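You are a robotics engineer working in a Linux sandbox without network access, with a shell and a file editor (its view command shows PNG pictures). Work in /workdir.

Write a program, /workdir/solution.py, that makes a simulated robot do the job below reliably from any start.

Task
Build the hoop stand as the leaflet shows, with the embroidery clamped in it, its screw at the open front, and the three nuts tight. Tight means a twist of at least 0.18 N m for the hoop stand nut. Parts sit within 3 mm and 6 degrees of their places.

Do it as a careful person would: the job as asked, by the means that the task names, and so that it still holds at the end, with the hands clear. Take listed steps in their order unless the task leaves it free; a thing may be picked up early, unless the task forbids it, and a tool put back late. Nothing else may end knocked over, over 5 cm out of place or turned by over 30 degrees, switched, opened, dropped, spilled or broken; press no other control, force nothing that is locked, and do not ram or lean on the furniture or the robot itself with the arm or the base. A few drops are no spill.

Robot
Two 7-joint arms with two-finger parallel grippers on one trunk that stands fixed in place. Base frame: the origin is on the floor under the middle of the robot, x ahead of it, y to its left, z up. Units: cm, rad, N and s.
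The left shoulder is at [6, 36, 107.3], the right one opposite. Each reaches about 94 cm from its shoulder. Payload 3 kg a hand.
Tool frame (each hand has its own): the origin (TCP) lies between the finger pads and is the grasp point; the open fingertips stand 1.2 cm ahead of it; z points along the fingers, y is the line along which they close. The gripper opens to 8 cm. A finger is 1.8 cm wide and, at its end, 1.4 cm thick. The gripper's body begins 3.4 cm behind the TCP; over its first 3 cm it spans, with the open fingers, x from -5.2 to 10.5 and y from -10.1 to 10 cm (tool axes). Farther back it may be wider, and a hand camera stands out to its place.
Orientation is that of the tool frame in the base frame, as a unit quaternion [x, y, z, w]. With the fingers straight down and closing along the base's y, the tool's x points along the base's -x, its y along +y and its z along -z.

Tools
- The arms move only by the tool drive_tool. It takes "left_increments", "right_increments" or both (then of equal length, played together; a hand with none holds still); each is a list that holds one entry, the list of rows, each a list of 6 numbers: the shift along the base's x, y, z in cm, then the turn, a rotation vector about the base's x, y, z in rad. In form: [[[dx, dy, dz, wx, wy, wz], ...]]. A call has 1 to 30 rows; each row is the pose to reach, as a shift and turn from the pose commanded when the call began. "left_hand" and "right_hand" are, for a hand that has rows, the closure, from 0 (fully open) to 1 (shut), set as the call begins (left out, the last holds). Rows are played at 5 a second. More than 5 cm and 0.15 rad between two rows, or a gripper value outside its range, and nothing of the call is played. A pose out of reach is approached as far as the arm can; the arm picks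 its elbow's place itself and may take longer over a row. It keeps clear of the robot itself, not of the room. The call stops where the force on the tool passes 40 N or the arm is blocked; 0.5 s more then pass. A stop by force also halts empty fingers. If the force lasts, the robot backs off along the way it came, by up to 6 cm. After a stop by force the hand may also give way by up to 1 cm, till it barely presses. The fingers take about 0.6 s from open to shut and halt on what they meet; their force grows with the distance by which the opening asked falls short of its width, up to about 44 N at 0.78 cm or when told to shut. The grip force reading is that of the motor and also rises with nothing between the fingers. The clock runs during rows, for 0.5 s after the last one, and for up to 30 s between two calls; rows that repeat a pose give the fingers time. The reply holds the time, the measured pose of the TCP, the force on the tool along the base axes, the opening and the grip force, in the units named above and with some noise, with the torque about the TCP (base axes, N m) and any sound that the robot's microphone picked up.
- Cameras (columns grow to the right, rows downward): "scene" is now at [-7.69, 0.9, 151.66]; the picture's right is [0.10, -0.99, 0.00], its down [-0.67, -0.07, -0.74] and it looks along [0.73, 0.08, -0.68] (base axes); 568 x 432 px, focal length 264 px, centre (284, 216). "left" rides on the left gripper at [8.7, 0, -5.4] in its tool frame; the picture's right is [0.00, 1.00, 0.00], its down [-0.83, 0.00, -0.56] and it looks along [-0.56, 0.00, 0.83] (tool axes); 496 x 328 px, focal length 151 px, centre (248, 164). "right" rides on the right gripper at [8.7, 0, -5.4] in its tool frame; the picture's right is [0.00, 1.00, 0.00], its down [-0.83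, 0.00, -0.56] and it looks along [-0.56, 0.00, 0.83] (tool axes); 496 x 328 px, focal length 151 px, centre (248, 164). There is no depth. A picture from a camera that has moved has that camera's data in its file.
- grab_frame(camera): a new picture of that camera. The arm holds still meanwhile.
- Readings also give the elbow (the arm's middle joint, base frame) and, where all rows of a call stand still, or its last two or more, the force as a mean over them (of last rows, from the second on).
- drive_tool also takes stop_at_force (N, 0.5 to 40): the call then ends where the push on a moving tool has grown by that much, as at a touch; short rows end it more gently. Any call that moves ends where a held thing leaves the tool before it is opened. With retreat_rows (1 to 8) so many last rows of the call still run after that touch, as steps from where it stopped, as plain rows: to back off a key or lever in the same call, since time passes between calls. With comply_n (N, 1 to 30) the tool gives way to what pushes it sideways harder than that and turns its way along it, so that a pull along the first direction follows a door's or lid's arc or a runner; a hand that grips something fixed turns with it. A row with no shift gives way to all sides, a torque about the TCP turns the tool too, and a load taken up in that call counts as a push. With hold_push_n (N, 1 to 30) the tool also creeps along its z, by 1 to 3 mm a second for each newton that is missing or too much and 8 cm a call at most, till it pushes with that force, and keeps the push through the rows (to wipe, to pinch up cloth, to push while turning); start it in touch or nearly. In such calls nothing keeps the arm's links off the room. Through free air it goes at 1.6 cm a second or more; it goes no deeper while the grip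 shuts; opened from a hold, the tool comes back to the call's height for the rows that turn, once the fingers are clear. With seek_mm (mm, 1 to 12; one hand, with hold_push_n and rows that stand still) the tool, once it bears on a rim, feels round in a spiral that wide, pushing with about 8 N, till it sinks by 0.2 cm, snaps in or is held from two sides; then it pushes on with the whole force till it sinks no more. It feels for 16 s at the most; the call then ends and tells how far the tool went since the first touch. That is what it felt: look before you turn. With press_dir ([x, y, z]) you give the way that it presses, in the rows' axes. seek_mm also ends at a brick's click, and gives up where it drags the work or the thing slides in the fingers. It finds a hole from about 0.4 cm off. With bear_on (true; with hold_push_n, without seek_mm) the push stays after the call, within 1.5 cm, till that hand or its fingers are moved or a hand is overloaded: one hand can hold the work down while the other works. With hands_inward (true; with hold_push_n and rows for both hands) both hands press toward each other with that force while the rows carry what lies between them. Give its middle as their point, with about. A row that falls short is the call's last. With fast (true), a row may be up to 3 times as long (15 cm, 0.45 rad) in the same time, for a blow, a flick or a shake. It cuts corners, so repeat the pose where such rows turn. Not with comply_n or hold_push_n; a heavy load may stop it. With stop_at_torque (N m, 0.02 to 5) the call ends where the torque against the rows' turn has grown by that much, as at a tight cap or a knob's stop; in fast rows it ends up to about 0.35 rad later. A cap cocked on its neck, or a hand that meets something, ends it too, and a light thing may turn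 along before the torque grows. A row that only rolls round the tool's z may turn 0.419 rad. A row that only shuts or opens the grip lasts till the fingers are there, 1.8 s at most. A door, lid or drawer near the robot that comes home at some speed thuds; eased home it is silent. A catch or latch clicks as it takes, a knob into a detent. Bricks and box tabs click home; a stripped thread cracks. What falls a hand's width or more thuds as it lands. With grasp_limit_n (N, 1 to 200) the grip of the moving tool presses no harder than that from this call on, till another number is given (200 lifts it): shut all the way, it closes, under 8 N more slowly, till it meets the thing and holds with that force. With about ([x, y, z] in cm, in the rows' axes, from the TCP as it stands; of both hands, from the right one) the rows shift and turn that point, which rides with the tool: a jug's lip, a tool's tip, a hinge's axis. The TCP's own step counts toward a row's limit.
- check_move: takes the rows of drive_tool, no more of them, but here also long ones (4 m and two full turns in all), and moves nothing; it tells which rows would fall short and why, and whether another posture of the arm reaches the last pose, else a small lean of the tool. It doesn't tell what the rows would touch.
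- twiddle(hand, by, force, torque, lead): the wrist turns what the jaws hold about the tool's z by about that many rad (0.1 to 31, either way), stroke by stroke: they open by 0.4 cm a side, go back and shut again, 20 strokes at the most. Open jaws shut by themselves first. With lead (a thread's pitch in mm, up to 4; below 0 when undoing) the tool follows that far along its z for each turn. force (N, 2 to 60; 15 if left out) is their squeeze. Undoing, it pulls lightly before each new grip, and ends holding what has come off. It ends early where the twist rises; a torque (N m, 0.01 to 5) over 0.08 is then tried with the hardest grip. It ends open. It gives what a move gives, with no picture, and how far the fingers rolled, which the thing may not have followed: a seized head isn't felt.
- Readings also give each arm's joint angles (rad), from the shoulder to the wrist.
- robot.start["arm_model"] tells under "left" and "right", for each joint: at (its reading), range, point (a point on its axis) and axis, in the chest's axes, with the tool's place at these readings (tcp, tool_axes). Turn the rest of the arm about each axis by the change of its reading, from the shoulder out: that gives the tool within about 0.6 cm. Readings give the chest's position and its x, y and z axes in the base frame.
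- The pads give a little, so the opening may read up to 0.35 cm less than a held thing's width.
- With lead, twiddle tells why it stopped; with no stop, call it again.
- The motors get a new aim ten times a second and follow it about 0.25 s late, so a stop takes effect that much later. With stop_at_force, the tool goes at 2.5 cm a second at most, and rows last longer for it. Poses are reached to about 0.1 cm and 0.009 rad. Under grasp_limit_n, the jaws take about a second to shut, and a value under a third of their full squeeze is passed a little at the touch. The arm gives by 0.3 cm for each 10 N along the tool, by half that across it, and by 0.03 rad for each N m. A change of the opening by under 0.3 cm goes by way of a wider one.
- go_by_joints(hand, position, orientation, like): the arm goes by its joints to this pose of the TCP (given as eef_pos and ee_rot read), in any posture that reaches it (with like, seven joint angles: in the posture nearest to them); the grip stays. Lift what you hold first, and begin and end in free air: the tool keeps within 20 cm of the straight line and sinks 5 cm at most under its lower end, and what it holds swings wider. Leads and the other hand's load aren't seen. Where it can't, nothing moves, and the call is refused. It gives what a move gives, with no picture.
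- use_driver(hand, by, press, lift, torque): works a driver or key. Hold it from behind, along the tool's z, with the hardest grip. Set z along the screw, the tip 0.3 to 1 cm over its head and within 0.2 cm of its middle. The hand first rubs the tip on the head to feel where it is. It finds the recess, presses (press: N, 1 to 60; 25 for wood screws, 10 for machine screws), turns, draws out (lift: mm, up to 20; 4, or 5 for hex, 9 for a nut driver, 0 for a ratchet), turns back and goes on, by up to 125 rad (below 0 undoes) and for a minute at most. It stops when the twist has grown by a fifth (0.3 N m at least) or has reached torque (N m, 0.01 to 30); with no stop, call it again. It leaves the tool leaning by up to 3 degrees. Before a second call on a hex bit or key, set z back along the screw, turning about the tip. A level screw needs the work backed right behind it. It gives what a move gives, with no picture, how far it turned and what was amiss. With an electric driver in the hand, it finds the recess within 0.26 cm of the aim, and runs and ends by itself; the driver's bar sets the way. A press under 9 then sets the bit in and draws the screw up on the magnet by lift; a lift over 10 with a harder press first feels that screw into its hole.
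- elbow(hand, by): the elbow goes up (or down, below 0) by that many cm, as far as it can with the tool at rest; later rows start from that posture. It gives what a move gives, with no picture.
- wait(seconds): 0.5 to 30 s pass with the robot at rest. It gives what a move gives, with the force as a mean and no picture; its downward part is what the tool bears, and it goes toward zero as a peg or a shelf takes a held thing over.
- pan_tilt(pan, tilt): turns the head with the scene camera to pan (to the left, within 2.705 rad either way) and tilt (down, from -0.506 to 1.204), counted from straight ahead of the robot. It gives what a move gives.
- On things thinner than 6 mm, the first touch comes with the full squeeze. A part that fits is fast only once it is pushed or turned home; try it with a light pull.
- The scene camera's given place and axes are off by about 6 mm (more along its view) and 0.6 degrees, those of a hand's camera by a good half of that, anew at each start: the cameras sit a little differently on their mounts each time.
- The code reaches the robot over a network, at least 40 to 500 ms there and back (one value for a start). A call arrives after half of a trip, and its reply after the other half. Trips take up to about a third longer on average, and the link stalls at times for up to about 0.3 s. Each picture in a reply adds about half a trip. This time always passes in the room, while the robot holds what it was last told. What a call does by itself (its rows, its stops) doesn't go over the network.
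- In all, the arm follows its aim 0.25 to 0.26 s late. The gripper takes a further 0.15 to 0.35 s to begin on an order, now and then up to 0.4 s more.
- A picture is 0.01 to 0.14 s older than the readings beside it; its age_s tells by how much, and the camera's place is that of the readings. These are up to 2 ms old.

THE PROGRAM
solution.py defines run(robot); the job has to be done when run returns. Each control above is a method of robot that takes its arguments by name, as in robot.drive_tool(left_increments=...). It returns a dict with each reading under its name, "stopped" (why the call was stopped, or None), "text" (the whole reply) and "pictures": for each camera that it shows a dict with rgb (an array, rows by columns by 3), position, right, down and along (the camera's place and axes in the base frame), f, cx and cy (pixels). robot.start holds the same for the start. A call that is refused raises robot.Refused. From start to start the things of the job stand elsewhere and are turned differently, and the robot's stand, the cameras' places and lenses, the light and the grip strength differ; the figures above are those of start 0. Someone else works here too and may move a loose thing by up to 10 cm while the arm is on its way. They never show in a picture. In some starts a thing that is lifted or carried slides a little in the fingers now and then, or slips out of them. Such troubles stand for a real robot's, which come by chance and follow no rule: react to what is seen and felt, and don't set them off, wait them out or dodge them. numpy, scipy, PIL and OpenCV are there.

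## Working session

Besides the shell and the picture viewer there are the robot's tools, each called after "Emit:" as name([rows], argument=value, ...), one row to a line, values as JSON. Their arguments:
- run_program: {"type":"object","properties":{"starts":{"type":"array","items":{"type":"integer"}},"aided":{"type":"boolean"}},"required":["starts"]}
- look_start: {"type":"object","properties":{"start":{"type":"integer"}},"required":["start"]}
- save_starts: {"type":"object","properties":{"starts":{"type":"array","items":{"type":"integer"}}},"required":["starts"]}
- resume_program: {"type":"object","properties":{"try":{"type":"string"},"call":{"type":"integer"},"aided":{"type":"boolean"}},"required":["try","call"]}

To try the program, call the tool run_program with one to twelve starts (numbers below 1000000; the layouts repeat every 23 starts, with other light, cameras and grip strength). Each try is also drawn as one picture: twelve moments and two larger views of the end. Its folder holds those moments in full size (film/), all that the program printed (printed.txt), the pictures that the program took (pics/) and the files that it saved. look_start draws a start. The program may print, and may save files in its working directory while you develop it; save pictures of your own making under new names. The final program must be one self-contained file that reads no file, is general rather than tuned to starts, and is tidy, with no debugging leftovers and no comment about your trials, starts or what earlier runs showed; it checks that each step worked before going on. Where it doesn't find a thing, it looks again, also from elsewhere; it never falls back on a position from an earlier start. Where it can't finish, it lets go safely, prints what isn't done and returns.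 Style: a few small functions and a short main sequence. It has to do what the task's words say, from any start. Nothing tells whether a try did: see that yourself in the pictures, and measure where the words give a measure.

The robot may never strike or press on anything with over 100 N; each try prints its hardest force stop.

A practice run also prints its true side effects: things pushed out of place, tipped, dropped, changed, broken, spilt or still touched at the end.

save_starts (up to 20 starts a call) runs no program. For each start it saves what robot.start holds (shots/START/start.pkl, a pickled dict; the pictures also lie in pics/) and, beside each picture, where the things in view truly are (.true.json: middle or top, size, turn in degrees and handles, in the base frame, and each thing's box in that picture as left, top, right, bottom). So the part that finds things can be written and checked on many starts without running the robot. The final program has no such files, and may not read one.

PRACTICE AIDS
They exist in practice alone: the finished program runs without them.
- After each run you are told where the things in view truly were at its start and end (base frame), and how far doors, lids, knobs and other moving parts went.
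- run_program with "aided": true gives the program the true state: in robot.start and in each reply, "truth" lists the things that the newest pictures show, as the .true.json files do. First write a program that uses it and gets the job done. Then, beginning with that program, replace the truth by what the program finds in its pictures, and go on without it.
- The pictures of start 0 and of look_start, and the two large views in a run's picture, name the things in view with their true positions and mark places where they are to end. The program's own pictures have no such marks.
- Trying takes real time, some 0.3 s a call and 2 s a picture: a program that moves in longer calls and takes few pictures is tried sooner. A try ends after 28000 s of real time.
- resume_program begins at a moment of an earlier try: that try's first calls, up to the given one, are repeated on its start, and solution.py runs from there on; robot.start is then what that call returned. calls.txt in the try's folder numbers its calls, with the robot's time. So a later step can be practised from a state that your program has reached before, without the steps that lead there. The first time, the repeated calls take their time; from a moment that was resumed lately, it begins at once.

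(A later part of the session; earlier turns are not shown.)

```bash
cd /workdir && cat src/f_job.py
```

```text
# ---------------------------------------------------------------- the job

# Where the hands look at the board from: ahead of its middle, out to their side, yaw outwards, tilt.
LOOKOUTS = [(-12, 33, 0, -0.2), (-6, 22, 1.2, 0.1), (-8, 8, -0.3, 0), (-6, 20, -1.7, 0),
            (-1, 8, -3.1, -0.5), (-1, 30, -2.9, -0.4), (-10, 24, -2.6, -0.2)]

# Where a part is tried till it goes in: evenly spread, ever farther out.
PROBES = [pose(yaw=2.4 * k) @ pose(0.08 * np.sqrt(k), yaw=-2.4 * k) for k in (0, 2, 3, 4, 0, *range(5, 36))]


def draw_to(arm, nut, start, angle, twist):
    """A stroke on a nut in steps so small that the twist lasts till it is read. It ends at this twist."""
    felt = [0.0, 0.0]
    for turned in np.arange(0.03, angle, 0.03):
        arm.drive([screwed(start, turned)])
        felt.append(arm.twist)
        nut.twist = max(nut.twist, np.mean(felt[-3:]))
        DBG('stroke', arm, turned, 0)
        if nut.twist > twist:
            return


class Bench:
    """Knows where things are and takes the hands safely among them."""

    def __init__(self, robot):
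        self.robot = robot
        self.arms = [Arm(robot, "left"), Arm(robot, "right")]
        self.things = []    # all that is known and in no hand, the board first
        self.base = None
        self.doubts = []    # what single pictures have said against things, and where these were
        self.tried = []     # things as they seemed to lie when a hand went for them
        self.fallen = []    # things as they were held when they slipped away

    def loose(self, *kinds):
        return [thing for thing in self.things if thing.kind in kinds and thing.slot is None]

    def built(self, *kinds):
        return [thing for thing in self.things if thing.kind in kinds and thing.slot is not None]

    def open_steps(self):
        return [(kind, slot) for kind, slot in STEPS
                if not any(distance(part.slot, slot) < 1 for part in self.built(kind))]

    def carrier(self):
        """The arm that has a part in its fingers, if there is one."""
        for arm in self.arms:
            if arm.load and not -0.45 < arm.width - arm.load.kind.width < 0.5:
                self.fallen.append(Thing(arm.load.kind, arm.pose @ arm.hold))
                arm.load = None
        return next((arm for arm in self.arms if arm.load), None)

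    def check_grip(self, arm):
        if arm.load and self.carrier() is not arm:
            raise Setback("a part has slipped out of the fingers")

    def follow_base(self):
        for part in self.built(*KINDS):
            part.pose = self.base.pose @ part.slot

    def go(self, arm, goal, opening=None):
        """Takes the hand to the goal through free air."""
        load = moved(arm.hold, hull(arm.load.kind)) if arm.load else None
        for start in (arm.aim, raised(arm.aim, 2), raised(arm.aim, 5), arm.came_by):
            way = route(arm, start, goal, self.things, arm.width if opening is None else opening, load)
            if way and distance(start, arm.aim) < 7:
                stopped = arm.move(start, *way, step=2.0 if arm.load else 3.0, mind_elbow=True, opening=opening)
                self.check_grip(arm)
                if not stopped and distance(arm.pose, goal) < 1:
                    arm.came_by = goal
                    return
                break
        arm.shunned.append(goal)
        raise Setback(f"the {arm.name} hand did not get through")

    def travel(self, arm, goal, opening=None):
        """Like go, after sending the other hand to its rest."""
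        other, = without(self.arms, arm)
        if distance(other.pose, other.rest) > 3:
            self.go(other, other.rest)
        if opening or not is_near(arm.aim, goal):
            self.go(arm, goal, opening)

    def look_round(self, arm, aside):
        views = []
        for x, y, yaw, tilt in LOOKOUTS:
            lookout = self.things[0].pose @ tool(x, y * arm.side + 5 * aside, 20, yaw * arm.side + 0.3 * aside, tilt)
            while arm.posture(lookout)[0] < 1.5 and lookout[0, 3] > 60:
                lookout = pose(-1) @ lookout
            with contextlib.suppress(Setback):
                self.travel(arm, lookout, 8)
            views.append(arm.look())
        if self.base is None:
            arm.mount = calibrate(views, self.things[0].pose)
        return views

    def survey(self, aside=0.0):
        """Looks at the board from all sides and finds the base and every loose part. aside varies the views."""
        if self.base is None:
            for arm in self.arms:
                arm.move(raised(arm.pose, max(0, 102 - arm.pose[2, 3])), arm.rest, opening=8)
            self.things = [find_board([arm.look() for arm in self.arms])]
        views = [view for arm in self.arms for view in self.look_round(arm, aside)]
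        if self.base is None:
            self.things = [find_board(views)]
        self.find_base(views)
        known = [self.things[0], self.base] + self.built(*KINDS)
        due = [(kind, slot) for kind, slot in self.open_steps() if kind is self.open_steps()[0][0]]
        for kind in KINDS[1:]:
            count, hints = kind.count - len(self.built(kind)), [part.pose for part in self.loose(kind)]
            goals = [self.base.pose @ slot for same, slot in due if same is kind]
            hints += [hint for goal in goals if any(distance(goal, last) < 3 for last in hints)
                      for hint in askew(kind, goal)] or goals
            known += find(kind, count, views, known, hints, odds=self.odds) if count else []
        self.things = known
        for step in due:
            self.adopt(*step)
        DBG('things', self)

    def odds(self, thing):
        """What speaks against a part's being where it seems: earlier tries there, and the way from where it fell."""
        tried, fallen = ([norm((middle(thing) - middle(other))[:2]) for other in group
                          if other.kind.name == thing.kind.name] for group in (self.tried, self.fallen))
        return 0.1 * sum(way < 1 for way in tried) + 0.01 * min(min(fallen, default=0), 20)

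    def find_base(self, views):
        """Finds the base, by the hoop on it if that hides too much of it."""
        board, riders = self.things[0], self.built(*KINDS)
        bases = find(BASE, 1, views, [board], [part.pose for part in self.loose(BASE)], riders)
        for part in [] if bases else self.built(HOOP):
            for hoop in find(HOOP, 1, views, [board], guesses(HOOP, views, board.pose, pose(z=11))[:2]):
                under = hoop.pose @ inv(part.slot)
                bases = find(BASE, 1, views, [board], [pose(*under[:2, 3], FELT, heading(under[:3, 0]))], riders)
        if not bases:
            raise Setback("the base is not in sight")
        self.base = bases[0]
        self.follow_base()

    def adopt(self, kind, slot):
        """Counts a loose part as built in if it sits in this place."""
        goal = self.base.pose @ slot
        for part in self.loose(kind):
            turn = heading(part.pose[:3, 0]) - heading(goal[:3, 0])
            twisted = kind.folds and abs(wrapped(turn, 2 * np.pi / kind.folds)) > kind.play / 4
            if distance(part.pose, goal) < kind.play and part.pose[2, 2] > 0.995 and not twisted:
                part.slot = slot @ pose(yaw=turn * (kind.folds > 1))

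    def doubt(self, part, why="is not to be seen"):
        """Calls for a survey, unless an earlier one has left the part in its place against the same doubt."""
        doubt = f"the {part.kind.name} {why} where it was"
        if not any(doubt == earlier and distance(part.pose, where) < 0.5 for earlier, where in self.doubts):
            self.doubts.append((doubt, part.pose))
            raise Setback(doubt)
        DBG('insist', doubt)

    def look(self, arm):
        """A new view, in which nothing may be missing."""
        view = arm.look()
        for part in self.things[1:]:
            if is_gone(part, view):
                self.doubt(part, "has gone from")
        return view

    def sees_base(self, arm):
        things = self.things + ([Thing(arm.load.kind, arm.pose @ arm.hold)] if arm.load else [])
        seen = track(self.base, [self.look(arm)], things, search=0.6, needed=0.5)
        self.follow_base()
        return seen

    def sees_stand(self, arm):
        """Whether the stand is still there. Once its top hides the base, this does not correct its pose."""
        if not self.built(RING):
            return self.sees_base(arm)
        view = self.look(arm)
        return any(track(replace(part), [view], without(self.things, part), needed=0.3)
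                   for part in [self.base] + self.built(HOOP))

    def check_stand(self, arm):
        """Corrects the stand's pose from a view from in front of it."""
        x, y = self.base.pose[:2, 3]
        self.travel(arm, tool(x - 15, y + 6 * arm.side, 102 if arm.load else 98))
        if not self.sees_base(arm):
            self.doubt(self.base)

    def check_seat(self, arm, part, play=0.7):
        """Sees that a part is in its place on the stand."""
        seen = track(part, [arm.look()], self.things, needed=0.6 if part.kind in (LEG, DISC, NUT) else 0.5)
        DBG('placed', part, self.base.pose @ part.slot, self)
        if not seen or not is_near(part.pose, self.base.pose @ part.slot, play, play / 4):
            part.slot = None
            raise Setback(f"the {part.kind.name} is not in its place")


class Hands(Bench):
    """Takes, carries and sets down parts."""

    def close_in(self, arm, kind, target):
        """Lowers the open hand onto a part and grips it. Returns the target in the hand's frame."""
        if arm.move(raised(target, 2.2), step=1.0) or arm.meets_something(raised(target, 0.3)):
            arm.move(raised(arm.pose, 3))
            raise Setback(f"the hand met something over the {kind.name}")
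        return self.pinch(arm, kind, target)

    def pinch(self, arm, kind, target):
        arm.move(target, step=0.15, stop_at_force=6)
        error = inv(arm.pose) @ target
        arm.grip(0)
        if not -0.45 < arm.width - kind.width < 0.3:
            self.let_go(arm, kind)
            raise Setback(f"the fingers missed the {kind.name}")
        return pose(error[0, 3], 0, error[2, 3], pitch=error[0, 2])

    def let_go(self, arm, kind):
        arm.grip(max(opening_for(kind), arm.width + 1))
        arm.move(raised(arm.aim, 2.2), ready(arm.aim), step=1.0)

    def take(self, part, arm, where, grasp):
        kind, part.pose = part.kind, where
        self.tried.append(replace(part))
        self.travel(arm, ready(grasp_at(kind, where, grasp)), opening_for(kind))
        if not track(part, [self.look(arm)], self.things) or distance(part.pose, where) > 0.7:
            part.pose = where
            self.doubt(part)
        target = grasp_at(kind, part.pose, grasp)
        arm.hold = self.close_in(arm, kind, target) @ inv(target) @ part.pose
        arm.load = part
        self.things.remove(part)
        DBG('held', arm, 'gripped')
        threaded = kind.entry if kind.homes or part.pose[2, 3] > FELT + 1.8 else 0
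        if threaded and kind.offset:    # it would jam if it were lifted askew
            arm.move(pose(*part.pose[:3, 3] + UP, heading(part.pose[:3, 0])) @ inv(arm.hold), step=0.3, turn=0.03)
        arm.move(raised(arm.aim, 2.2 + threaded), raised(ready(arm.aim), threaded), step=0.7)
        DBG('held', arm, 'lifted')
        self.check_grip(arm)

    def check_hold(self, arm):
        """Sees how a long or wide part sits in the fingers now. Of a small one they hide too much."""
        view = self.look(arm)
        if arm.load.kind in (PIN, LEG, RING, HOOP):
            arm.hold = seen_hold(arm, view, self.things)

    def lower(self, arm, target, height=-0.6, force=6):
        """Lowers the hand to this height over the target or till it touches. Tells the height that it got to."""
        arm.move(raised(target, height), step=0.15, stop_at_force=force)
        self.check_grip(arm)
        DBG('down', arm, target @ arm.hold, self)
        return arm.pose[2, 3] - target[2, 3]

    def start_nut(self, arm, goal):
        """Presses a nut onto its stud. The thread has taken it where it sinks deeper than beside the middle."""
        target, heights = goal @ inv(arm.hold), []
        for spot in [target @ pose(y=0.45)] + [probe @ target for probe in PROBES[::2]]:
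            arm.move(raised(spot, 0.8), step=0.5)
            heights.append(self.lower(arm, spot))
            if heights[-1] < -0.4:  # it slides down the stud only upside down
                arm.load.pose, arm.hold = [arm.load.pose, arm.hold] @ end_for_end(NUT)
                break
            if heights[-1] < max(min(heights[0], 0.8), 0.13) - 0.07 and len(heights) > 1:
                return
            arm.move(raised(arm.aim, 0.6), step=0.5)
        arm.move(hover(NUT, target), step=0.5)
        raise Setback("the nut does not take the thread of its stud")

    def slides_in(self, arm, target):
        """Lowers the load into its place as far as it goes. Tells whether it has gone in."""
        kind, axis = arm.load.kind, arm.hold[:3, 2]
        if kind.offset:     # a wide part that is held up on one side tips in the fingers
            height = self.lower(arm, target, kind.entry - 0.9)
            self.check_hold(arm)
            if height > kind.entry - 0.6 or norm(arm.hold[:3, 2] - axis) > 0.035:
                return False
        height, last = kind.entry, np.inf
        while kind.drop + 0.3 < height < last - 0.2:
            height, last = self.lower(arm, target, kind.drop or -0.6), height
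        return height < kind.entry - 0.6

    def insert(self, arm, goal):
        """Feels for the hole round the goal and slides the load in."""
        kind, spots = arm.load.kind, [probe @ goal for probe in PROBES]
        if kind is LEG:     # it may have turned in the fingers
            spots[3:] = [spot @ pose(yaw=turn) for spot in spots[4:13] for turn in (0.15, -0.15, 0)]
        for count, spot in enumerate(spots):
            over = hover(kind, spot) if count < 3 else raised(spot, kind.entry + 0.5)
            arm.move(over @ inv(arm.hold), step=0.5)
            DBG('over', arm, goal, self)
            if self.slides_in(arm, spot @ inv(arm.hold)):
                return
            early = (arm.pose @ arm.hold)[2, 3] - goal[2, 3] - kind.entry
            arm.move(over @ inv(arm.hold), step=0.5)
            if early > 0.3 and not kind.offset:     # the part has slid down in the fingers
                arm.hold = arm.hold @ pose(z=-early)
            if kind.offset or kind is LEG and count % 3 == 2:
                self.check_hold(arm)
        arm.move(hover(kind, goal @ inv(arm.hold)), step=0.5)
        raise Setback(f"the {kind.name} does not go into its place")

    def release(self, arm, goal):
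        part, where = arm.load, arm.pose @ arm.hold
        part.pose, arm.load = pose(*where[:2, 3] - goal[:2, 3]) @ goal, None
        self.things.append(part)
        self.let_go(arm, part.kind)
        return part

    def set_down(self, arm, spot, into_hole):
        goal = plan_put(arm, spot, self.things)
        self.travel(arm, hover(arm.load.kind, goal @ inv(arm.hold)))
        self.check_hold(arm)
        if into_hole and not lies(spot):
            self.insert(arm, goal)
        else:
            self.lower(arm, goal @ inv(arm.hold), force=3)
        self.release(arm, goal)

    def empty_hands(self):
        """Sets a part that is still held back where it was taken from, or else on the felt."""
        arm = self.carrier()
        for spot in [arm.load.pose] + free_spots(arm.load, arm.pose, self.things) if arm else []:
            try:
                return self.set_down(arm, spot, spot is arm.load.pose and bool(arm.load.kind.homes))
            except Setback:
                if not self.carrier():
                    return None
        if arm:
            raise Setback(f"the {arm.load.kind.name} cannot be set down")

    def build_in(self, arm, slot):
        """Sets the load into its place on the base and checks that it sits there."""
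        kind, goal = arm.load.kind, plan_put(arm, self.base.pose @ slot, self.things)
        slot = inv(self.base.pose) @ goal
        self.travel(arm, hover(kind, goal @ inv(arm.hold)))
        if not self.sees_stand(arm):
            self.check_stand(arm)
        self.travel(arm, hover(kind, self.base.pose @ slot @ inv(arm.hold)))
        self.check_hold(arm)
        (self.start_nut if kind is NUT else self.insert)(arm, self.base.pose @ slot)
        part = self.release(arm, self.base.pose @ slot)
        part.slot = slot
        self.check_seat(arm, part)
        if self.built(RING):
            self.check_stand(arm)
        if kind is HOOP:
            self.check_seat(arm, part, kind.play)

    def park(self, part, goal, suits):
        """Moves a part to a place to wait that suits: a free hole for a pin or leg, else the felt."""
        if plan_grasp(self.arms, part, self.things)[0] == -np.inf:
            return False
        spots = [self.base.pose @ slot for kind, slot in self.open_steps() if kind is part.kind and kind.homes]
        if part.kind in KINDS and not part.kind.homes:
            spots += free_spots(part, goal, self.things)
        if toppled(part.pose):
            spots += free_spots(part, goal, self.things, lying=True)
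        for least, spot in itertools.product((1.4, 0), spots):
            plan = plan_move(self.arms, part, spot, self.things, least)
            if plan and suits(Thing(part.kind, spot)):
                self.take(part, *plan)
                self.set_down(plan[0], spot, bool(part.kind.homes))
                return True
        return False

    def slide_base(self, shift, grips):
        """Slides the base between both hands."""
        for arm in self.arms:
            self.go(arm, arm.rest, 0)
        for arm, grip in zip(self.arms, grips):
            self.go(arm, raised(self.base.pose @ grip, 7))
        for arm, grip in zip(self.arms, grips):
            if not self.sees_base(arm):
                self.doubt(self.base)
            if arm.meets_something(raised(self.base.pose @ grip, 3)) or arm.meets_something(self.base.pose @ grip):
                arm.move(raised(arm.pose, 4))
                raise Setback("the hand met something beside the base")
        left, right = self.arms
        between = left.pose[:3, 3] - right.pose[:3, 3]
        slack = 0.7 * between / norm(between)   # the right hand takes this up as the hands close in
        steps = pose(*(np.clip(np.linspace(-0.3, 1.2, 30), 0, 1)[:, None] * (shift - slack)).T)
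        reply = self.robot.drive_tool(**left.rows(steps @ left.pose), **right.rows(steps @ right.pose),
                                      hands_inward=True, hold_push_n=12, about=(between / 2).tolist())
        self.base.pose = pose(*shift) @ self.base.pose
        self.follow_base()
        for arm in self.arms:
            arm.read(reply)
            arm.aim = arm.pose
            away = pose(*slack * arm.side) @ arm.pose
            arm.move(away, raised(away, 9), step=1.0)
        if not track(self.base, [arm.look() for arm in self.arms], self.things, search=2.0):
            raise Setback("the base did not come along")
        self.follow_base()


class Job(Hands):
    """The leaflet's steps."""

    def draw_base_near(self, holes):
        """Brings these holes of the base within easy reach, after clearing its way."""
        small = (PURPLE, BLUE, NUT)
        choices = [(0, ()), (0.7, small), (8, (*small, RING, HOOP))]    # the bother of clearing these kinds away
        for _ in range(7):
            farthest = remoteness(self.arms, moved(self.base.pose, np.array([(*at, 0) for at in holes]))).max()
            if farthest < (90.5 if self.built(LEG) else 86):
                return
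            plans = [plan_slide(self.arms, self.base, holes, without(self.things, *self.loose(*kinds)))
                     for _, kinds in choices]
            best = np.argmin([plan[0] + bother for plan, (bother, _) in zip(plans, choices)])
            (_, shift, hands, swept), (_, kinds) = plans[best], choices[best]
            DBG('slide', np.array([plan[0] for plan in plans]), shift)
            if shift is None:
                return
            if not kinds:
                return self.slide_base(shift, inv(self.base.pose) @ hands)
            part = min(self.loose(*kinds), key=lambda part: gap(swept, [part]).min())
            if not self.park(part, self.base.pose, lambda there: gap(swept, [there]).min() > 1.5):
                del choices[best]

    def clear_front(self):
        """Moves the discs and nuts that the stand will keep the hands from once it is up."""
        top = [Thing(kind, self.base.pose @ slot) for kind, slot in STEPS if kind in (LEG, RING, HOOP)]
        for part in self.loose(DISC, NUT):
            def in_the_open(there):
                return plan_move(self.arms, there, raised(there.pose, 15), without(self.things, part) + top, 1.45)

            if not in_the_open(part):
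                self.park(part, part.pose, lambda there: distance(there.pose, top[-1].pose) > 21 and in_the_open(there))

    def fetch(self, kind, goal):
        """Takes a loose part so that it can go to the goal, by way of another place where that is needed."""
        for fallen, least in itertools.product((True, False), (0.9, 0.9, 0.0, 0.0)):
            parts = [part for part in self.loose(kind) if toppled(part.pose) == fallen]
            parts.sort(key=lambda part: distance(part.pose, goal))
            for part in parts:
                plan = plan_move(self.arms, part, goal, self.things, least)
                if plan:
                    self.take(part, *plan)
                    return plan[0]
            any(self.bring_nearer(part, goal, least + 0.1) for part in parts)
        self.tried += self.loose(kind)
        raise Setback(f"no {kind.name} is in sight and within reach")

    def bring_nearer(self, part, goal, least):
        """Moves a part to where it can be taken to the goal from. Tells whether there was a way."""
        kind, others = part.kind, without(self.things, part)

        def suits(there):
            return plan_move(self.arms, Thing(kind, rested(there, others[0])), goal, others, least)

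        for handle in [kind] + other_handles(part):
            part.kind = handle
            parked = self.park(part, goal, suits)
            part.kind = kind
            if parked:
                if handle.upended:
                    part.pose = rested(part, others[0])
                    self.survey()
                return True
        return False

    def add_next_part(self):
        kind = self.open_steps()[0][0]
        if not self.carrier():
            self.draw_base_near(PIN_HOLES if kind in (PIN, PURPLE, BLUE) else MORTISES)
            if kind in (LEG, RING):
                self.clear_front()
        slot = max((slot for same, slot in self.open_steps() if same is kind),
                   key=lambda slot: remoteness(self.arms[kind is PIN:], (self.base.pose @ slot)[:3, 3]))
        DBG('step', kind, slot, self)
        self.build_in(self.carrier() or self.fetch(kind, self.base.pose @ slot), slot)

    def screw(self, nut, twist, total):
        """Turns a nut clockwise, with a new grip for each stroke, till it has this twist or by the total angle."""
        arm, grasp, angle = plan_strokes(self.arms, nut, self.things)
        DBG('strokes', arm.name, arm.coordinates(pose(*nut.pose[:3, 3]) @ grasp), angle)
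        self.check_stand(arm)
        self.travel(arm, ready(pose(*nut.pose[:3, 3]) @ grasp), opening_for(NUT))
        self.look(arm)
        resists, nut.twist = nut.twist > SNUG, 0.0
        for done in np.arange(0, total, angle):
            start = pose(*(self.base.pose @ nut.slot)[:3, 3]) @ grasp
            if done:
                arm.grip(opening_for(NUT))
                arm.move(start, turn=0.3, fast=True)
            (self.pinch if done else self.close_in)(arm, NUT, start)
            if resists:
                draw_to(arm, nut, start, min(angle, total), twist)
                resists = nut.twist > SNUG
            else:
                resists = arm.move(screwed(start, angle), stop_at_torque=SNUG)
                DBG('stroke', arm, angle, resists)
            nut.slot = raised(nut.slot, max(-LEAD * angle, NUT_HOME - nut.slot[2, 3]))
            if nut.twist > twist:
                break
        self.let_go(arm, NUT)
        if nut.twist < SNUG:
            raise Setback("a nut does not get tight")

    def clamp_hoop(self):
        """Runs all nuts down on the hoop, draws them tight, and then goes over them once more."""
        nuts = self.built(NUT)
        DBG('step', HOOP, np.eye(4), self)
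        for nut in nuts:
            if nut.twist < SNUG:
                self.screw(nut, SNUG, total=55)
        DBG('step', NUT, np.eye(4), self)
        for nut in nuts[::-1] * 2:
            self.screw(nut, FIRM, total=2)

    def finish(self):
        """Sets down what is still held, takes the hands away and tells what is not done."""
        for step in [self.empty_hands] + [functools.partial(self.go, arm, arm.rest) for arm in self.arms]:
            try:
                step()
            except (Setback, self.robot.Refused) as setback:
                print("At the end:", setback)
        undone = [f"a {kind.name} is not built in" for kind, _ in self.open_steps()]
        undone += ["a nut is not tight" for nut in self.built(NUT) if nut.twist < TIGHT]
        print("Not done: " + "; ".join(undone) if undone else "The hoop stand is built and its nuts are tight.")
        DBG('end', self)


def run(robot):
    job, stuck = Job(robot), []
    while len(stuck) < 30 and (repeats := stuck.count(len(job.open_steps()))) < 8:
        try:
            job.empty_hands()
            job.survey(aside=np.sin(2 * max(repeats - 1, 0)))
            while job.open_steps():
                job.add_next_part()
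            job.clamp_hoop()
            break
        except (Setback, robot.Refused) as setback:
            print("Looking again:", setback)
            stuck.append(len(job.open_steps()))
    job.finish()
```

```bash
cd /workdir && cat src/e_plan.py src/b_arm.py
```

```text
# ---------------------------------------------------------------- planning

TILTS = 0.15 * np.arange(-10, 11)
TURNS = np.radians(np.arange(0, 360, 15))


@functools.cache
def hand_shape(opening):
    """Points on the gripper, and how much a distance counts at each. The fingertips may come closest."""
    fingers = [(x, side * (opening / 2 + y), z) for side in (-1, 1) for x in (-0.9, 0, 0.9)
               for z, *across in ((0.7, 0, 0.7, 1.4), (-0.7, 0, 1.5), (-2.1, 0.5, 2.3)) for y in across]
    body = list(itertools.product((-2.2, -0.7, 0.7, 2.2), np.linspace(-10.3, 10.3, 16), (-3.5,)))
    body += itertools.product((-2.4, 2.4), np.linspace(-10.3, 10.3, 14), (-5.5, -7.5, -9.5))
    body += itertools.product((-4.4, 0, 4.4), (-3, -1, 1, 3), (-11.3, -14))
    body += itertools.product((-2.4, 2.4), (-9.3, -7, -5, 5, 7, 9.3), (-12, -15))
    body += itertools.product((-5.2, -3.7), (-1.5, 0, 1.5), (-4.8, -8))
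    body += [(x, y, z) for x, z in ((7.7, -5.8), (9.5, -4.5), (10.3, -5.6), (10.9, -6.8), (9.5, -8.2), (6, -8), (4, -9))
             for y in (-1.3, 0, 1.3)]
    return np.array(fingers + body), np.array([1.0] * len(fingers) + [0.6] * len(body))


def ease(arm, poses, opening, things):
    """How easily the arm takes these poses among the things: 1 with room to spare, below 0 not at all."""
    spare, joints = arm.posture(poses)
    rating = np.minimum(spare / 3, 1)
    within = rating > 0
    points, worth = hand_shape(round(opening, 1))
    room = np.minimum((gap(moved(poses[within], points), things) * worth).min(-1),
                      (gap(joints[within], things, far=8).min(-1) - 5.2) / 2)
    rating[within] = np.minimum(rating[within], (room - 0.3) / 0.5)
    return rating


def route(arm, start, goal, things, opening, load=None):
    """The corners of a free way up, across and down to the goal, or None. load: points that the tool carries."""
    def is_free(corners, room):
        poses = np.array(arm.between(corners, 1.2, 0.1))
        points, _ = hand_shape(round(opening, 1))
        points = points if load is None else np.concatenate([points, load])
        return ease(arm, poses, opening, things).min() > 0 and gap(moved(poses, points), things).min() > room

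    def drawn_in(where):
        out = (where[:3, 3] - arm.shoulder) * (1, 1, 0)
        return pose(*out * (min(64 / norm(out), 1) - 1)) @ where

    for detour in (False, True):
        for height in np.arange(min(start[2, 3], goal[2, 3]), 116, 2.0):
            up, over = (raised(end, max(height - end[2, 3], 0)) for end in (start, goal))
            if not (is_free([start, up], 0.2) and is_free([over, goal], 0.2)):
                break
            across = [up, drawn_in(up), drawn_in(over), over] if detour else [up, over]
            if is_free(across, 2.0 if load is None else 2.4):
                return across + [goal]
    return None


def grasps(kind):
    """The tool's poses in a part's frame, by side of the part, tilt and turn."""
    if kind.upended:
        return end_for_end(kind) @ grasps(replace(kind, upended=False))[:, :, ::-1]
    if kind.width == kind.height:   # it is taken by its two ends
        return pose(z=kind.height / 2, yaw=TURNS, roll=np.pi / 2) @ pose(np.array([0, -0.6, 0.6])[:, None, None])
    sides = np.array([-1, 1] if kind.offset else [0])[:, None, None]
    tilts = TILTS[(TILTS < 0.2) | (not kind.offset), None]  # the camera must stay above a wide part
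    heights = kind.tips + 1.2 * np.cos(tilts) + 0.9 * np.abs(np.sin(tilts))
    return pose(yaw=TURNS) @ tool(0, sides * kind.offset, heights, 0, tilts)


def other_handles(part):
    """A toppled part's kind with grips that serve only to shift it: a leg by its shaft, others by their ends."""
    kind = part.kind
    if not lies(part.pose):
        return [replace(kind, upended=True, tips=0.2)] if toppled(part.pose) else []
    if kind is LEG:
        return [replace(kind, width=2.0, tips=tips, homes=()) for tips in (4.5, 1.5, 7.0)]
    return [replace(kind, tips=kind.height / 2 - 1.2, homes=()), replace(kind, width=kind.height, homes=())]


def grasp_at(kind, where, grasp):
    """The tool's pose for a grasp, raised where the fingertips would meet what the part lies on."""
    hand = where @ grasp
    if lies(where):
        return raised(hand, np.maximum(0.6, np.abs(hand[..., 2, :3]) @ (0.9, 0, 1.2) + 0.05 - thickness(kind)))
    on_peg = abs(where[2, 3] - PEG) < 0.1
    return raised(hand, 0 if on_peg else max(0.2 - kind.tips, 0))


def ready(poses):
    """Where the hand looks from before it closes in, and where it draws back to."""
    return raised(poses, 2.2) @ pose(z=-4)


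def opening_for(kind):
    return kind.width + 1.8


def ease_at_part(arm, poses, kind, where, things):
    """How easily the open hand gets to these poses at a part and away again."""
    things = things + [Thing(kind, where)]
    rating = np.where((np.abs(poses[..., 2, 1]) < 0.2) & (poses[..., 2, 2] < -0.45), 1.0, -1.0)
    for stop in (poses, ready(poses), raised(poses, 2.2)):
        left = rating > 0
        if left.any():
            rating[left] = np.minimum(rating[left], ease(arm, stop[left], opening_for(kind), things))
    return rating


def merit(arm, poses, kind, where, things):
    """Like ease_at_part, but lower for a leaning hand and a twisted wrist, and -inf where it cannot be done."""
    rating = ease_at_part(arm, poses, kind, where, things)
    for shunned in arm.shunned:
        rating[is_near(poses, shunned, 9, 0.3)] = 0
    lean, twist = np.arccos(np.clip(-poses[..., 2, 2], -1, 1)), np.abs(arm.turn(poses) - arm.side * np.pi / 4)
    return np.where(rating > 0, np.sqrt(np.abs(rating)) - 0.15 * lean - 0.03 * twist, -np.inf)


def alike(kind):
    """The steps of TURNS after which a part looks the same."""
    return np.arange(0, len(TURNS), len(TURNS) // kind.folds if kind.folds else 1)


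def hover(kind, target):
    return raised(target, kind.entry + 2.6)


def plan_grasp(arms, part, things):
    """The best grasp of a part where it is: its merit, the arm and the grasp."""
    local = grasps(part.kind).reshape(-1, 4, 4)
    tools = grasp_at(part.kind, part.pose, local)
    merits = np.array([merit(arm, tools, part.kind, part.pose, without(things, part)) for arm in arms])
    hand, best = np.unravel_index(merits.argmax(), merits.shape)
    return merits.max(), arms[hand], local[best]


def plan_move(arms, part, goal, things, least=0.0):
    """An arm, the part's pose and a grasp with which it can be taken from there to the goal, or None."""
    kind, local, others, options = part.kind, grasps(part.kind), without(things, part), []
    starts = [part.pose, part.pose @ end_for_end(kind)] if kind.twin and lies(part.pose) else [part.pose]
    ends = grasp_at(kind, goal, local) if lies(goal) and not kind.upended else raised(goal @ local, kind.drop)
    for arm in arms:
        puts = merit(arm, ends, kind, goal, others)
        puts = np.array([np.roll(puts, -step, -1) for step in alike(kind)])
        for where in starts:
            total = merit(arm, grasp_at(kind, where, local), kind, where, others) + puts.max(0)
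            options += [(total[at], arm, where, local[at], TURNS[alike(kind)[puts.argmax(0)[at]]])
                        for at in map(tuple, np.argwhere(total > least))]
    for _, arm, where, grasp, turn in sorted(options, key=lambda option: -option[0])[:12]:
        take = grasp_at(kind, where, grasp)
        load = moved(inv(take) @ where, hull(kind))
        put = goal @ pose(yaw=turn) @ inv(where) @ take
        way = route(arm, ready(take), hover(kind, put), others, kind.width, load)
        if way and route(arm, arm.pose, ready(take), things, opening_for(kind)):
            DBG('plan', arm, take, put, _)
            return arm, where, grasp
    return None


def plan_put(arm, goal, things):
    """The goal turned so that the arm can set its load there as it holds it."""
    kind = arm.load.kind
    goals = goal @ pose(yaw=TURNS[alike(kind)])
    for lift in (kind.drop, 0.8):
        merits = merit(arm, raised(goals @ inv(arm.hold), lift), kind, goal, things)
        if merits.max() > -np.inf:
            return goals[merits.argmax()]
    raise Setback(f"the place for the {kind.name} is out of reach")


def fixtures(board):
    return Thing(Kind("fixtures", 1, BOARD.body[2:]), board.pose)


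def free_spots(part, goal, things, lying=False):
    """Free places on the felt where a part can wait on its way to the goal, the best first."""
    kind = part.kind
    size = kind.height / 2 if lying else kind.radius
    points = level_grid(things[0].pose, (15 - size, 37.5 - size), 1.0).reshape(-1, 3)
    yaws = heading(goal[:3, 0]) + np.radians([0, 60, -60, 105, -105, 180] if kind.offset or lying else [0])
    spots = pose(*points.T, yaws[:, None]).reshape(-1, 4, 4) @ (on_side(kind) if lying else pose())
    wide = 2 if lying else 1    # a hand has to lean to take a lying part
    room = gap(moved(spots, hull(kind)), [fixtures(things[0])] + without(things[1:], part), 3 * wide).min(-1)
    worth = room - 0.03 * distance(spots, part.pose) - 0.06 * distance(spots, goal) - 0.05 * spots[:, 0, 3]
    chosen = []
    for spot in spots[room > 0.9][np.argsort(-worth[room > 0.9])]:
        if all(distance(spot, other) > 3.5 * wide or spot[:3, 1] @ other[:3, 1] < 0.9 for other in chosen):
            chosen.append(spot)
            if len(chosen) == 30 * wide:
                break
    return chosen


def remoteness(arms, points):
    return np.min([norm((points - arm.shoulder)[..., :2], axis=-1) for arm in arms], 0)


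def side_grips(arms, base, way, things):
    """Poses of both shut hands beside the base from which they can go along the way, or None."""
    quarters = round(heading(base.pose[:3, 0]) / (np.pi / 2))
    frame, half = base.pose @ pose(yaw=-quarters * np.pi / 2), (8.9 if quarters % 2 else 11)
    lifts = [way[end] + UP * height for end in (0, -1) for height in (2, 4, 6, 8)]
    stops = pose(*np.array([*way[[0, len(way) // 2, -1]], *lifts]).T)[:, None]
    for along in (-5.5, -7, -3, 0):
        hands = []
        for arm in arms:
            tools = np.concatenate([frame @ tool(along, arm.side * (half + out), 1.9, yaw, TILTS[6:-6])
                                    for yaw, out in ((0, 2.3), (-arm.side * np.pi / 2, 1.8), (np.pi, 2.3))])
            rating = ease(arm, stops @ tools, 0, things).min(0)
            if rating.max() > 0:
                hands.append(tools[np.argmax((rating > 0) * (rating - tools[:, 2, 2]))])
        if len(hands) == 2:
            return hands
    return None


def plan_slide(arms, base, holes, things):
    """How to slide the base so that these holes, and less urgently the legs' holes, are within easy reach.

    Returns the cost, the shift, the two hands' poses and the points that all this sweeps over.
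    """
    shifts = level_grid(pose(-7), (10, 14), 0.5).reshape(-1, 3)
    now, later = (remoteness(arms, moved(base.pose, np.array([(*at, 0) for at in group])) + shifts[:, None]).max(1)
                  for group in (holes, MORTISES))
    costs = np.maximum(now, 84) + np.maximum(now, 87) + 0.5 * np.maximum(later, 84)
    costs += np.abs(shifts) @ (0.05, 0.2, 0) + 2 * shifts.any(1)
    apart = [fixtures(things[0])] + [thing for thing in without(things[1:], base) if thing.slot is None]
    rim = moved(base.pose, hull(BASE))
    needed = np.minimum(gap(rim, apart) - 0.05, 0.7)
    for index in np.argsort(costs):
        way = np.linspace(0, 1, int(norm(shifts[index]) / 1.5) + 2)[:, None] * shifts[index]
        if not way.any():
            return costs[index], None, None, None
        hands = (gap(rim + way[:, None], apart) >= needed).all() and side_grips(arms, base, way, things)
        if hands:
            swept = np.concatenate([rim, *moved(np.array(hands), hand_shape(0)[0])]) + way[:, None]
            return costs[index], shifts[index], hands, swept.reshape(-1, 3)


def screwed(hand, angle):
    """The pose of a hand that has turned a nut on by this angle."""
    return pose(*hand[:3, 3] - UP * LEAD * angle, -angle) @ pose(*-hand[:3, 3]) @ hand


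def plan_strokes(arms, nut, things):
    """The arm, its grasp of a nut where a stroke begins, and the angle of a stroke."""
    where, options = pose(*nut.pose[:2, 3], FELT + NUT_HOME), []
    for arm in arms:
        local = grasps(NUT)[0]
        ratings = ease_at_part(arm, where @ local, NUT, where, without(things, nut))
        for tilt, first, count in itertools.product(range(len(TILTS)), range(len(TURNS)), range(2, 11)):
            least = ratings[tilt, first - np.arange(count + 1)].min()
            if least > 0:
                facing = np.cos(TURNS[first] - count * TURNS[1] / 2)
                worth = np.log(count) + np.log(least + 0.2) - 1.5 * abs(TILTS[tilt]) + 0.05 * facing
                options.append((worth, arm, local[tilt, first], count * TURNS[1]))
    if not options:
        raise Setback("a nut is out of reach")
    return max(options, key=lambda option: option[0])[1:]


# ---------------------------------------------------------------- arms

DOWN = np.diag([-1.0, 1.0, -1.0, 1.0])


def tool(x, y, z, yaw=0.0, tilt=0.0):
    """A pose of the tool with the fingers down, leaning away from the camera by tilt."""
    return pose(x, y, z, yaw, -np.asarray(tilt)) @ DOWN


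class Arm:
    def __init__(self, robot, name):
        self.robot, self.name = robot, name
        self.side = 1 if name == "left" else -1
        self.shoulder = np.array([6.0, 36.0 * self.side, 107.3])
        self.rest = tool(54, 36 * self.side, 104)
        self.mount = np.eye(4)
        self.shunned = []               # poses that the arm did not get to
        self.load = self.hold = None    # what the fingers hold, and its pose in the tool's frame
        self.read(robot.wait(seconds=0.5))
        self.aim = self.pose            # the pose that the robot was last told
        self.came_by = self.pose        # where its last way through free air ended

    def read(self, reply):
        self.pose = pose(*reply[self.name + "_eef_pos"])
        self.pose[:3, :3] = Rotation.from_quat(reply[self.name + "_ee_rot"]).as_matrix()
        self.width = reply[self.name + "_width"]
        self.twist = reply[self.name + "_wrist_torque"][2]
        self.elbow = np.array(reply[self.name + "_elbow"])
        return reply["stopped"]

    def coordinates(self, poses):
        """Position, yaw, pitch and roll, with the yaw counted as the wrist can turn to it."""
        turns = (poses @ DOWN)[..., :3, :3]
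        angles = Rotation.from_matrix(turns.reshape(-1, 3, 3)).as_euler("ZYX").reshape(turns.shape[:-1])
        middle = heading(poses[..., :3, 3] - self.shoulder) - self.side * np.pi / 4
        angles[..., 0] = middle + wrapped(angles[..., 0] - middle)
        return np.concatenate([poses[..., :3, 3], angles], -1)

    def turn(self, poses):
        """How far the wrist is turned from the middle of its range."""
        bearing = heading(poses[..., :3, 3] - self.shoulder)
        return wrapped(heading(poses[..., :3, 1]) - np.pi / 2 - bearing + self.side * np.pi / 4)

    def between(self, corners, step, turn):
        """The poses along a path, at most a step and a turn apart, without its first corner."""
        poses = []
        for a, b in itertools.pairwise(self.coordinates(np.array(corners))):
            count = int(max(norm((b - a)[:3]) / step, norm((b - a)[3:]) / turn)) + 1
            poses.extend(pose(*np.linspace(a, b, count + 1)[1:].T) @ DOWN)
        return poses

    def rows(self, poses):
        poses = np.array(poses)
        turns = Rotation.from_matrix(poses[:, :3, :3] @ self.aim[:3, :3].T).as_rotvec()
        return {self.name + "_increments": [np.c_[poses[:, :3, 3] - self.aim[:3, 3], turns].tolist()]}

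    def drive(self, poses, opening=None, **options):
        if opening is not None:
            options[self.name + "_hand"] = float(np.clip(1 - opening / 8, 0, 1))
        stopped = self.read(self.robot.drive_tool(**self.rows(poses), **options))
        told = poses[-1]
        if stopped:     # the aim stays on the line of the rows, as far along as the tool got
            way, short = (told - self.aim)[:3, 3], (told - self.pose)[:3, 3]
            told = pose(*short - way * (way @ short) / (way @ way + 1e-6)) @ self.pose
        self.aim = 0.6 * told + 0.4 * self.pose if is_near(told, self.pose) else self.pose
        return stopped

    def move(self, *corners, step=3.0, turn=0.14, mind_elbow=False, **options):
        """Goes along the corners and comes to rest. Tells why it was stopped, if it was."""
        poses = self.between([self.aim] + [c for c in corners for _ in range(2)], step, turn)
        swing = abs(self.turn(poses[-1]) - self.turn(self.aim)) if mind_elbow else 0
        for part in np.array_split(np.array(poses), max(len(poses) // 24, int(swing)) + 1):
            lead_in = self.between([self.aim, part[0]], step + 0.5, turn + 0.005)
            stopped = self.drive([*lead_in, *part[1:], part[-1]][:30], **options)
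            if mind_elbow:
                self.raise_elbow()
            if stopped or distance(self.pose, part[-1]) > 2:
                return stopped or "out of reach"
        return None

    def meets_something(self, goal):
        """Goes gently to the goal. Tells whether a touch stopped it, and did so again on a second try."""
        return all(self.move(goal, step=0.5, stop_at_force=6) for _ in range(2))

    def grip(self, opening):
        self.drive([self.aim] * 4, opening)

    def raise_elbow(self):
        """Brings the elbow back up if it has swung out to the side."""
        wrist, elbow = self.posture(self.pose)[1][1] - self.shoulder, self.elbow - self.shoulder
        if abs(np.cross(wrist, elbow)[2]) > 4.5 * norm(wrist[:2]):
            with contextlib.suppress(self.robot.Refused):
                self.read(self.robot.elbow(hand=self.name, by=15))
            DBG('elbow', self.name, (elbow + self.shoulder).round(), self.elbow.round())

    def look(self):
        picture = self.robot.grab_frame(camera=self.name)["pictures"][self.name]
        return View(picture, self.pose, self.width, self.mount)

    def posture(self, poses):
        """For poses of the tool: how much reach is to spare (cm), and points in the wrist and forearm."""
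        along = poses[..., :3, 2]
        flange = poses[..., :3, 3] - 20.7 * along
        out = flange - self.shoulder
        out = out - along * (out * along).sum(-1, keepdims=True)
        out /= norm(out, axis=-1, keepdims=True)
        wrist = flange - 8.8 * out
        span = wrist - self.shoulder
        length, bearing = norm(span, axis=-1), heading(span)
        dip = np.arccos(np.minimum((length ** 2 + 477) / (78.6 * length), 1)) - np.arcsin(span[..., 2] / length) + 0.21
        ahead = np.stack([np.cos(bearing), np.sin(bearing), 0 * bearing], -1)
        bend = np.pi / 2 - dip - np.arctan2((along * ahead).sum(-1), -along[..., 2])
        turn = np.abs(self.turn(poses))
        spare = np.min([71.3 - length, length - 33, 10 * (bend + 0.35 - 0.1 * self.side), 10 * (2.75 - turn)], 0)
        forearm = ahead * np.cos(dip)[..., None] - UP * np.sin(dip)[..., None]
        across = np.cross(along, out)
        return spare, np.stack([flange, wrist, wrist + 7 * across, wrist - 7 * across, wrist - 9 * forearm], -2)
```

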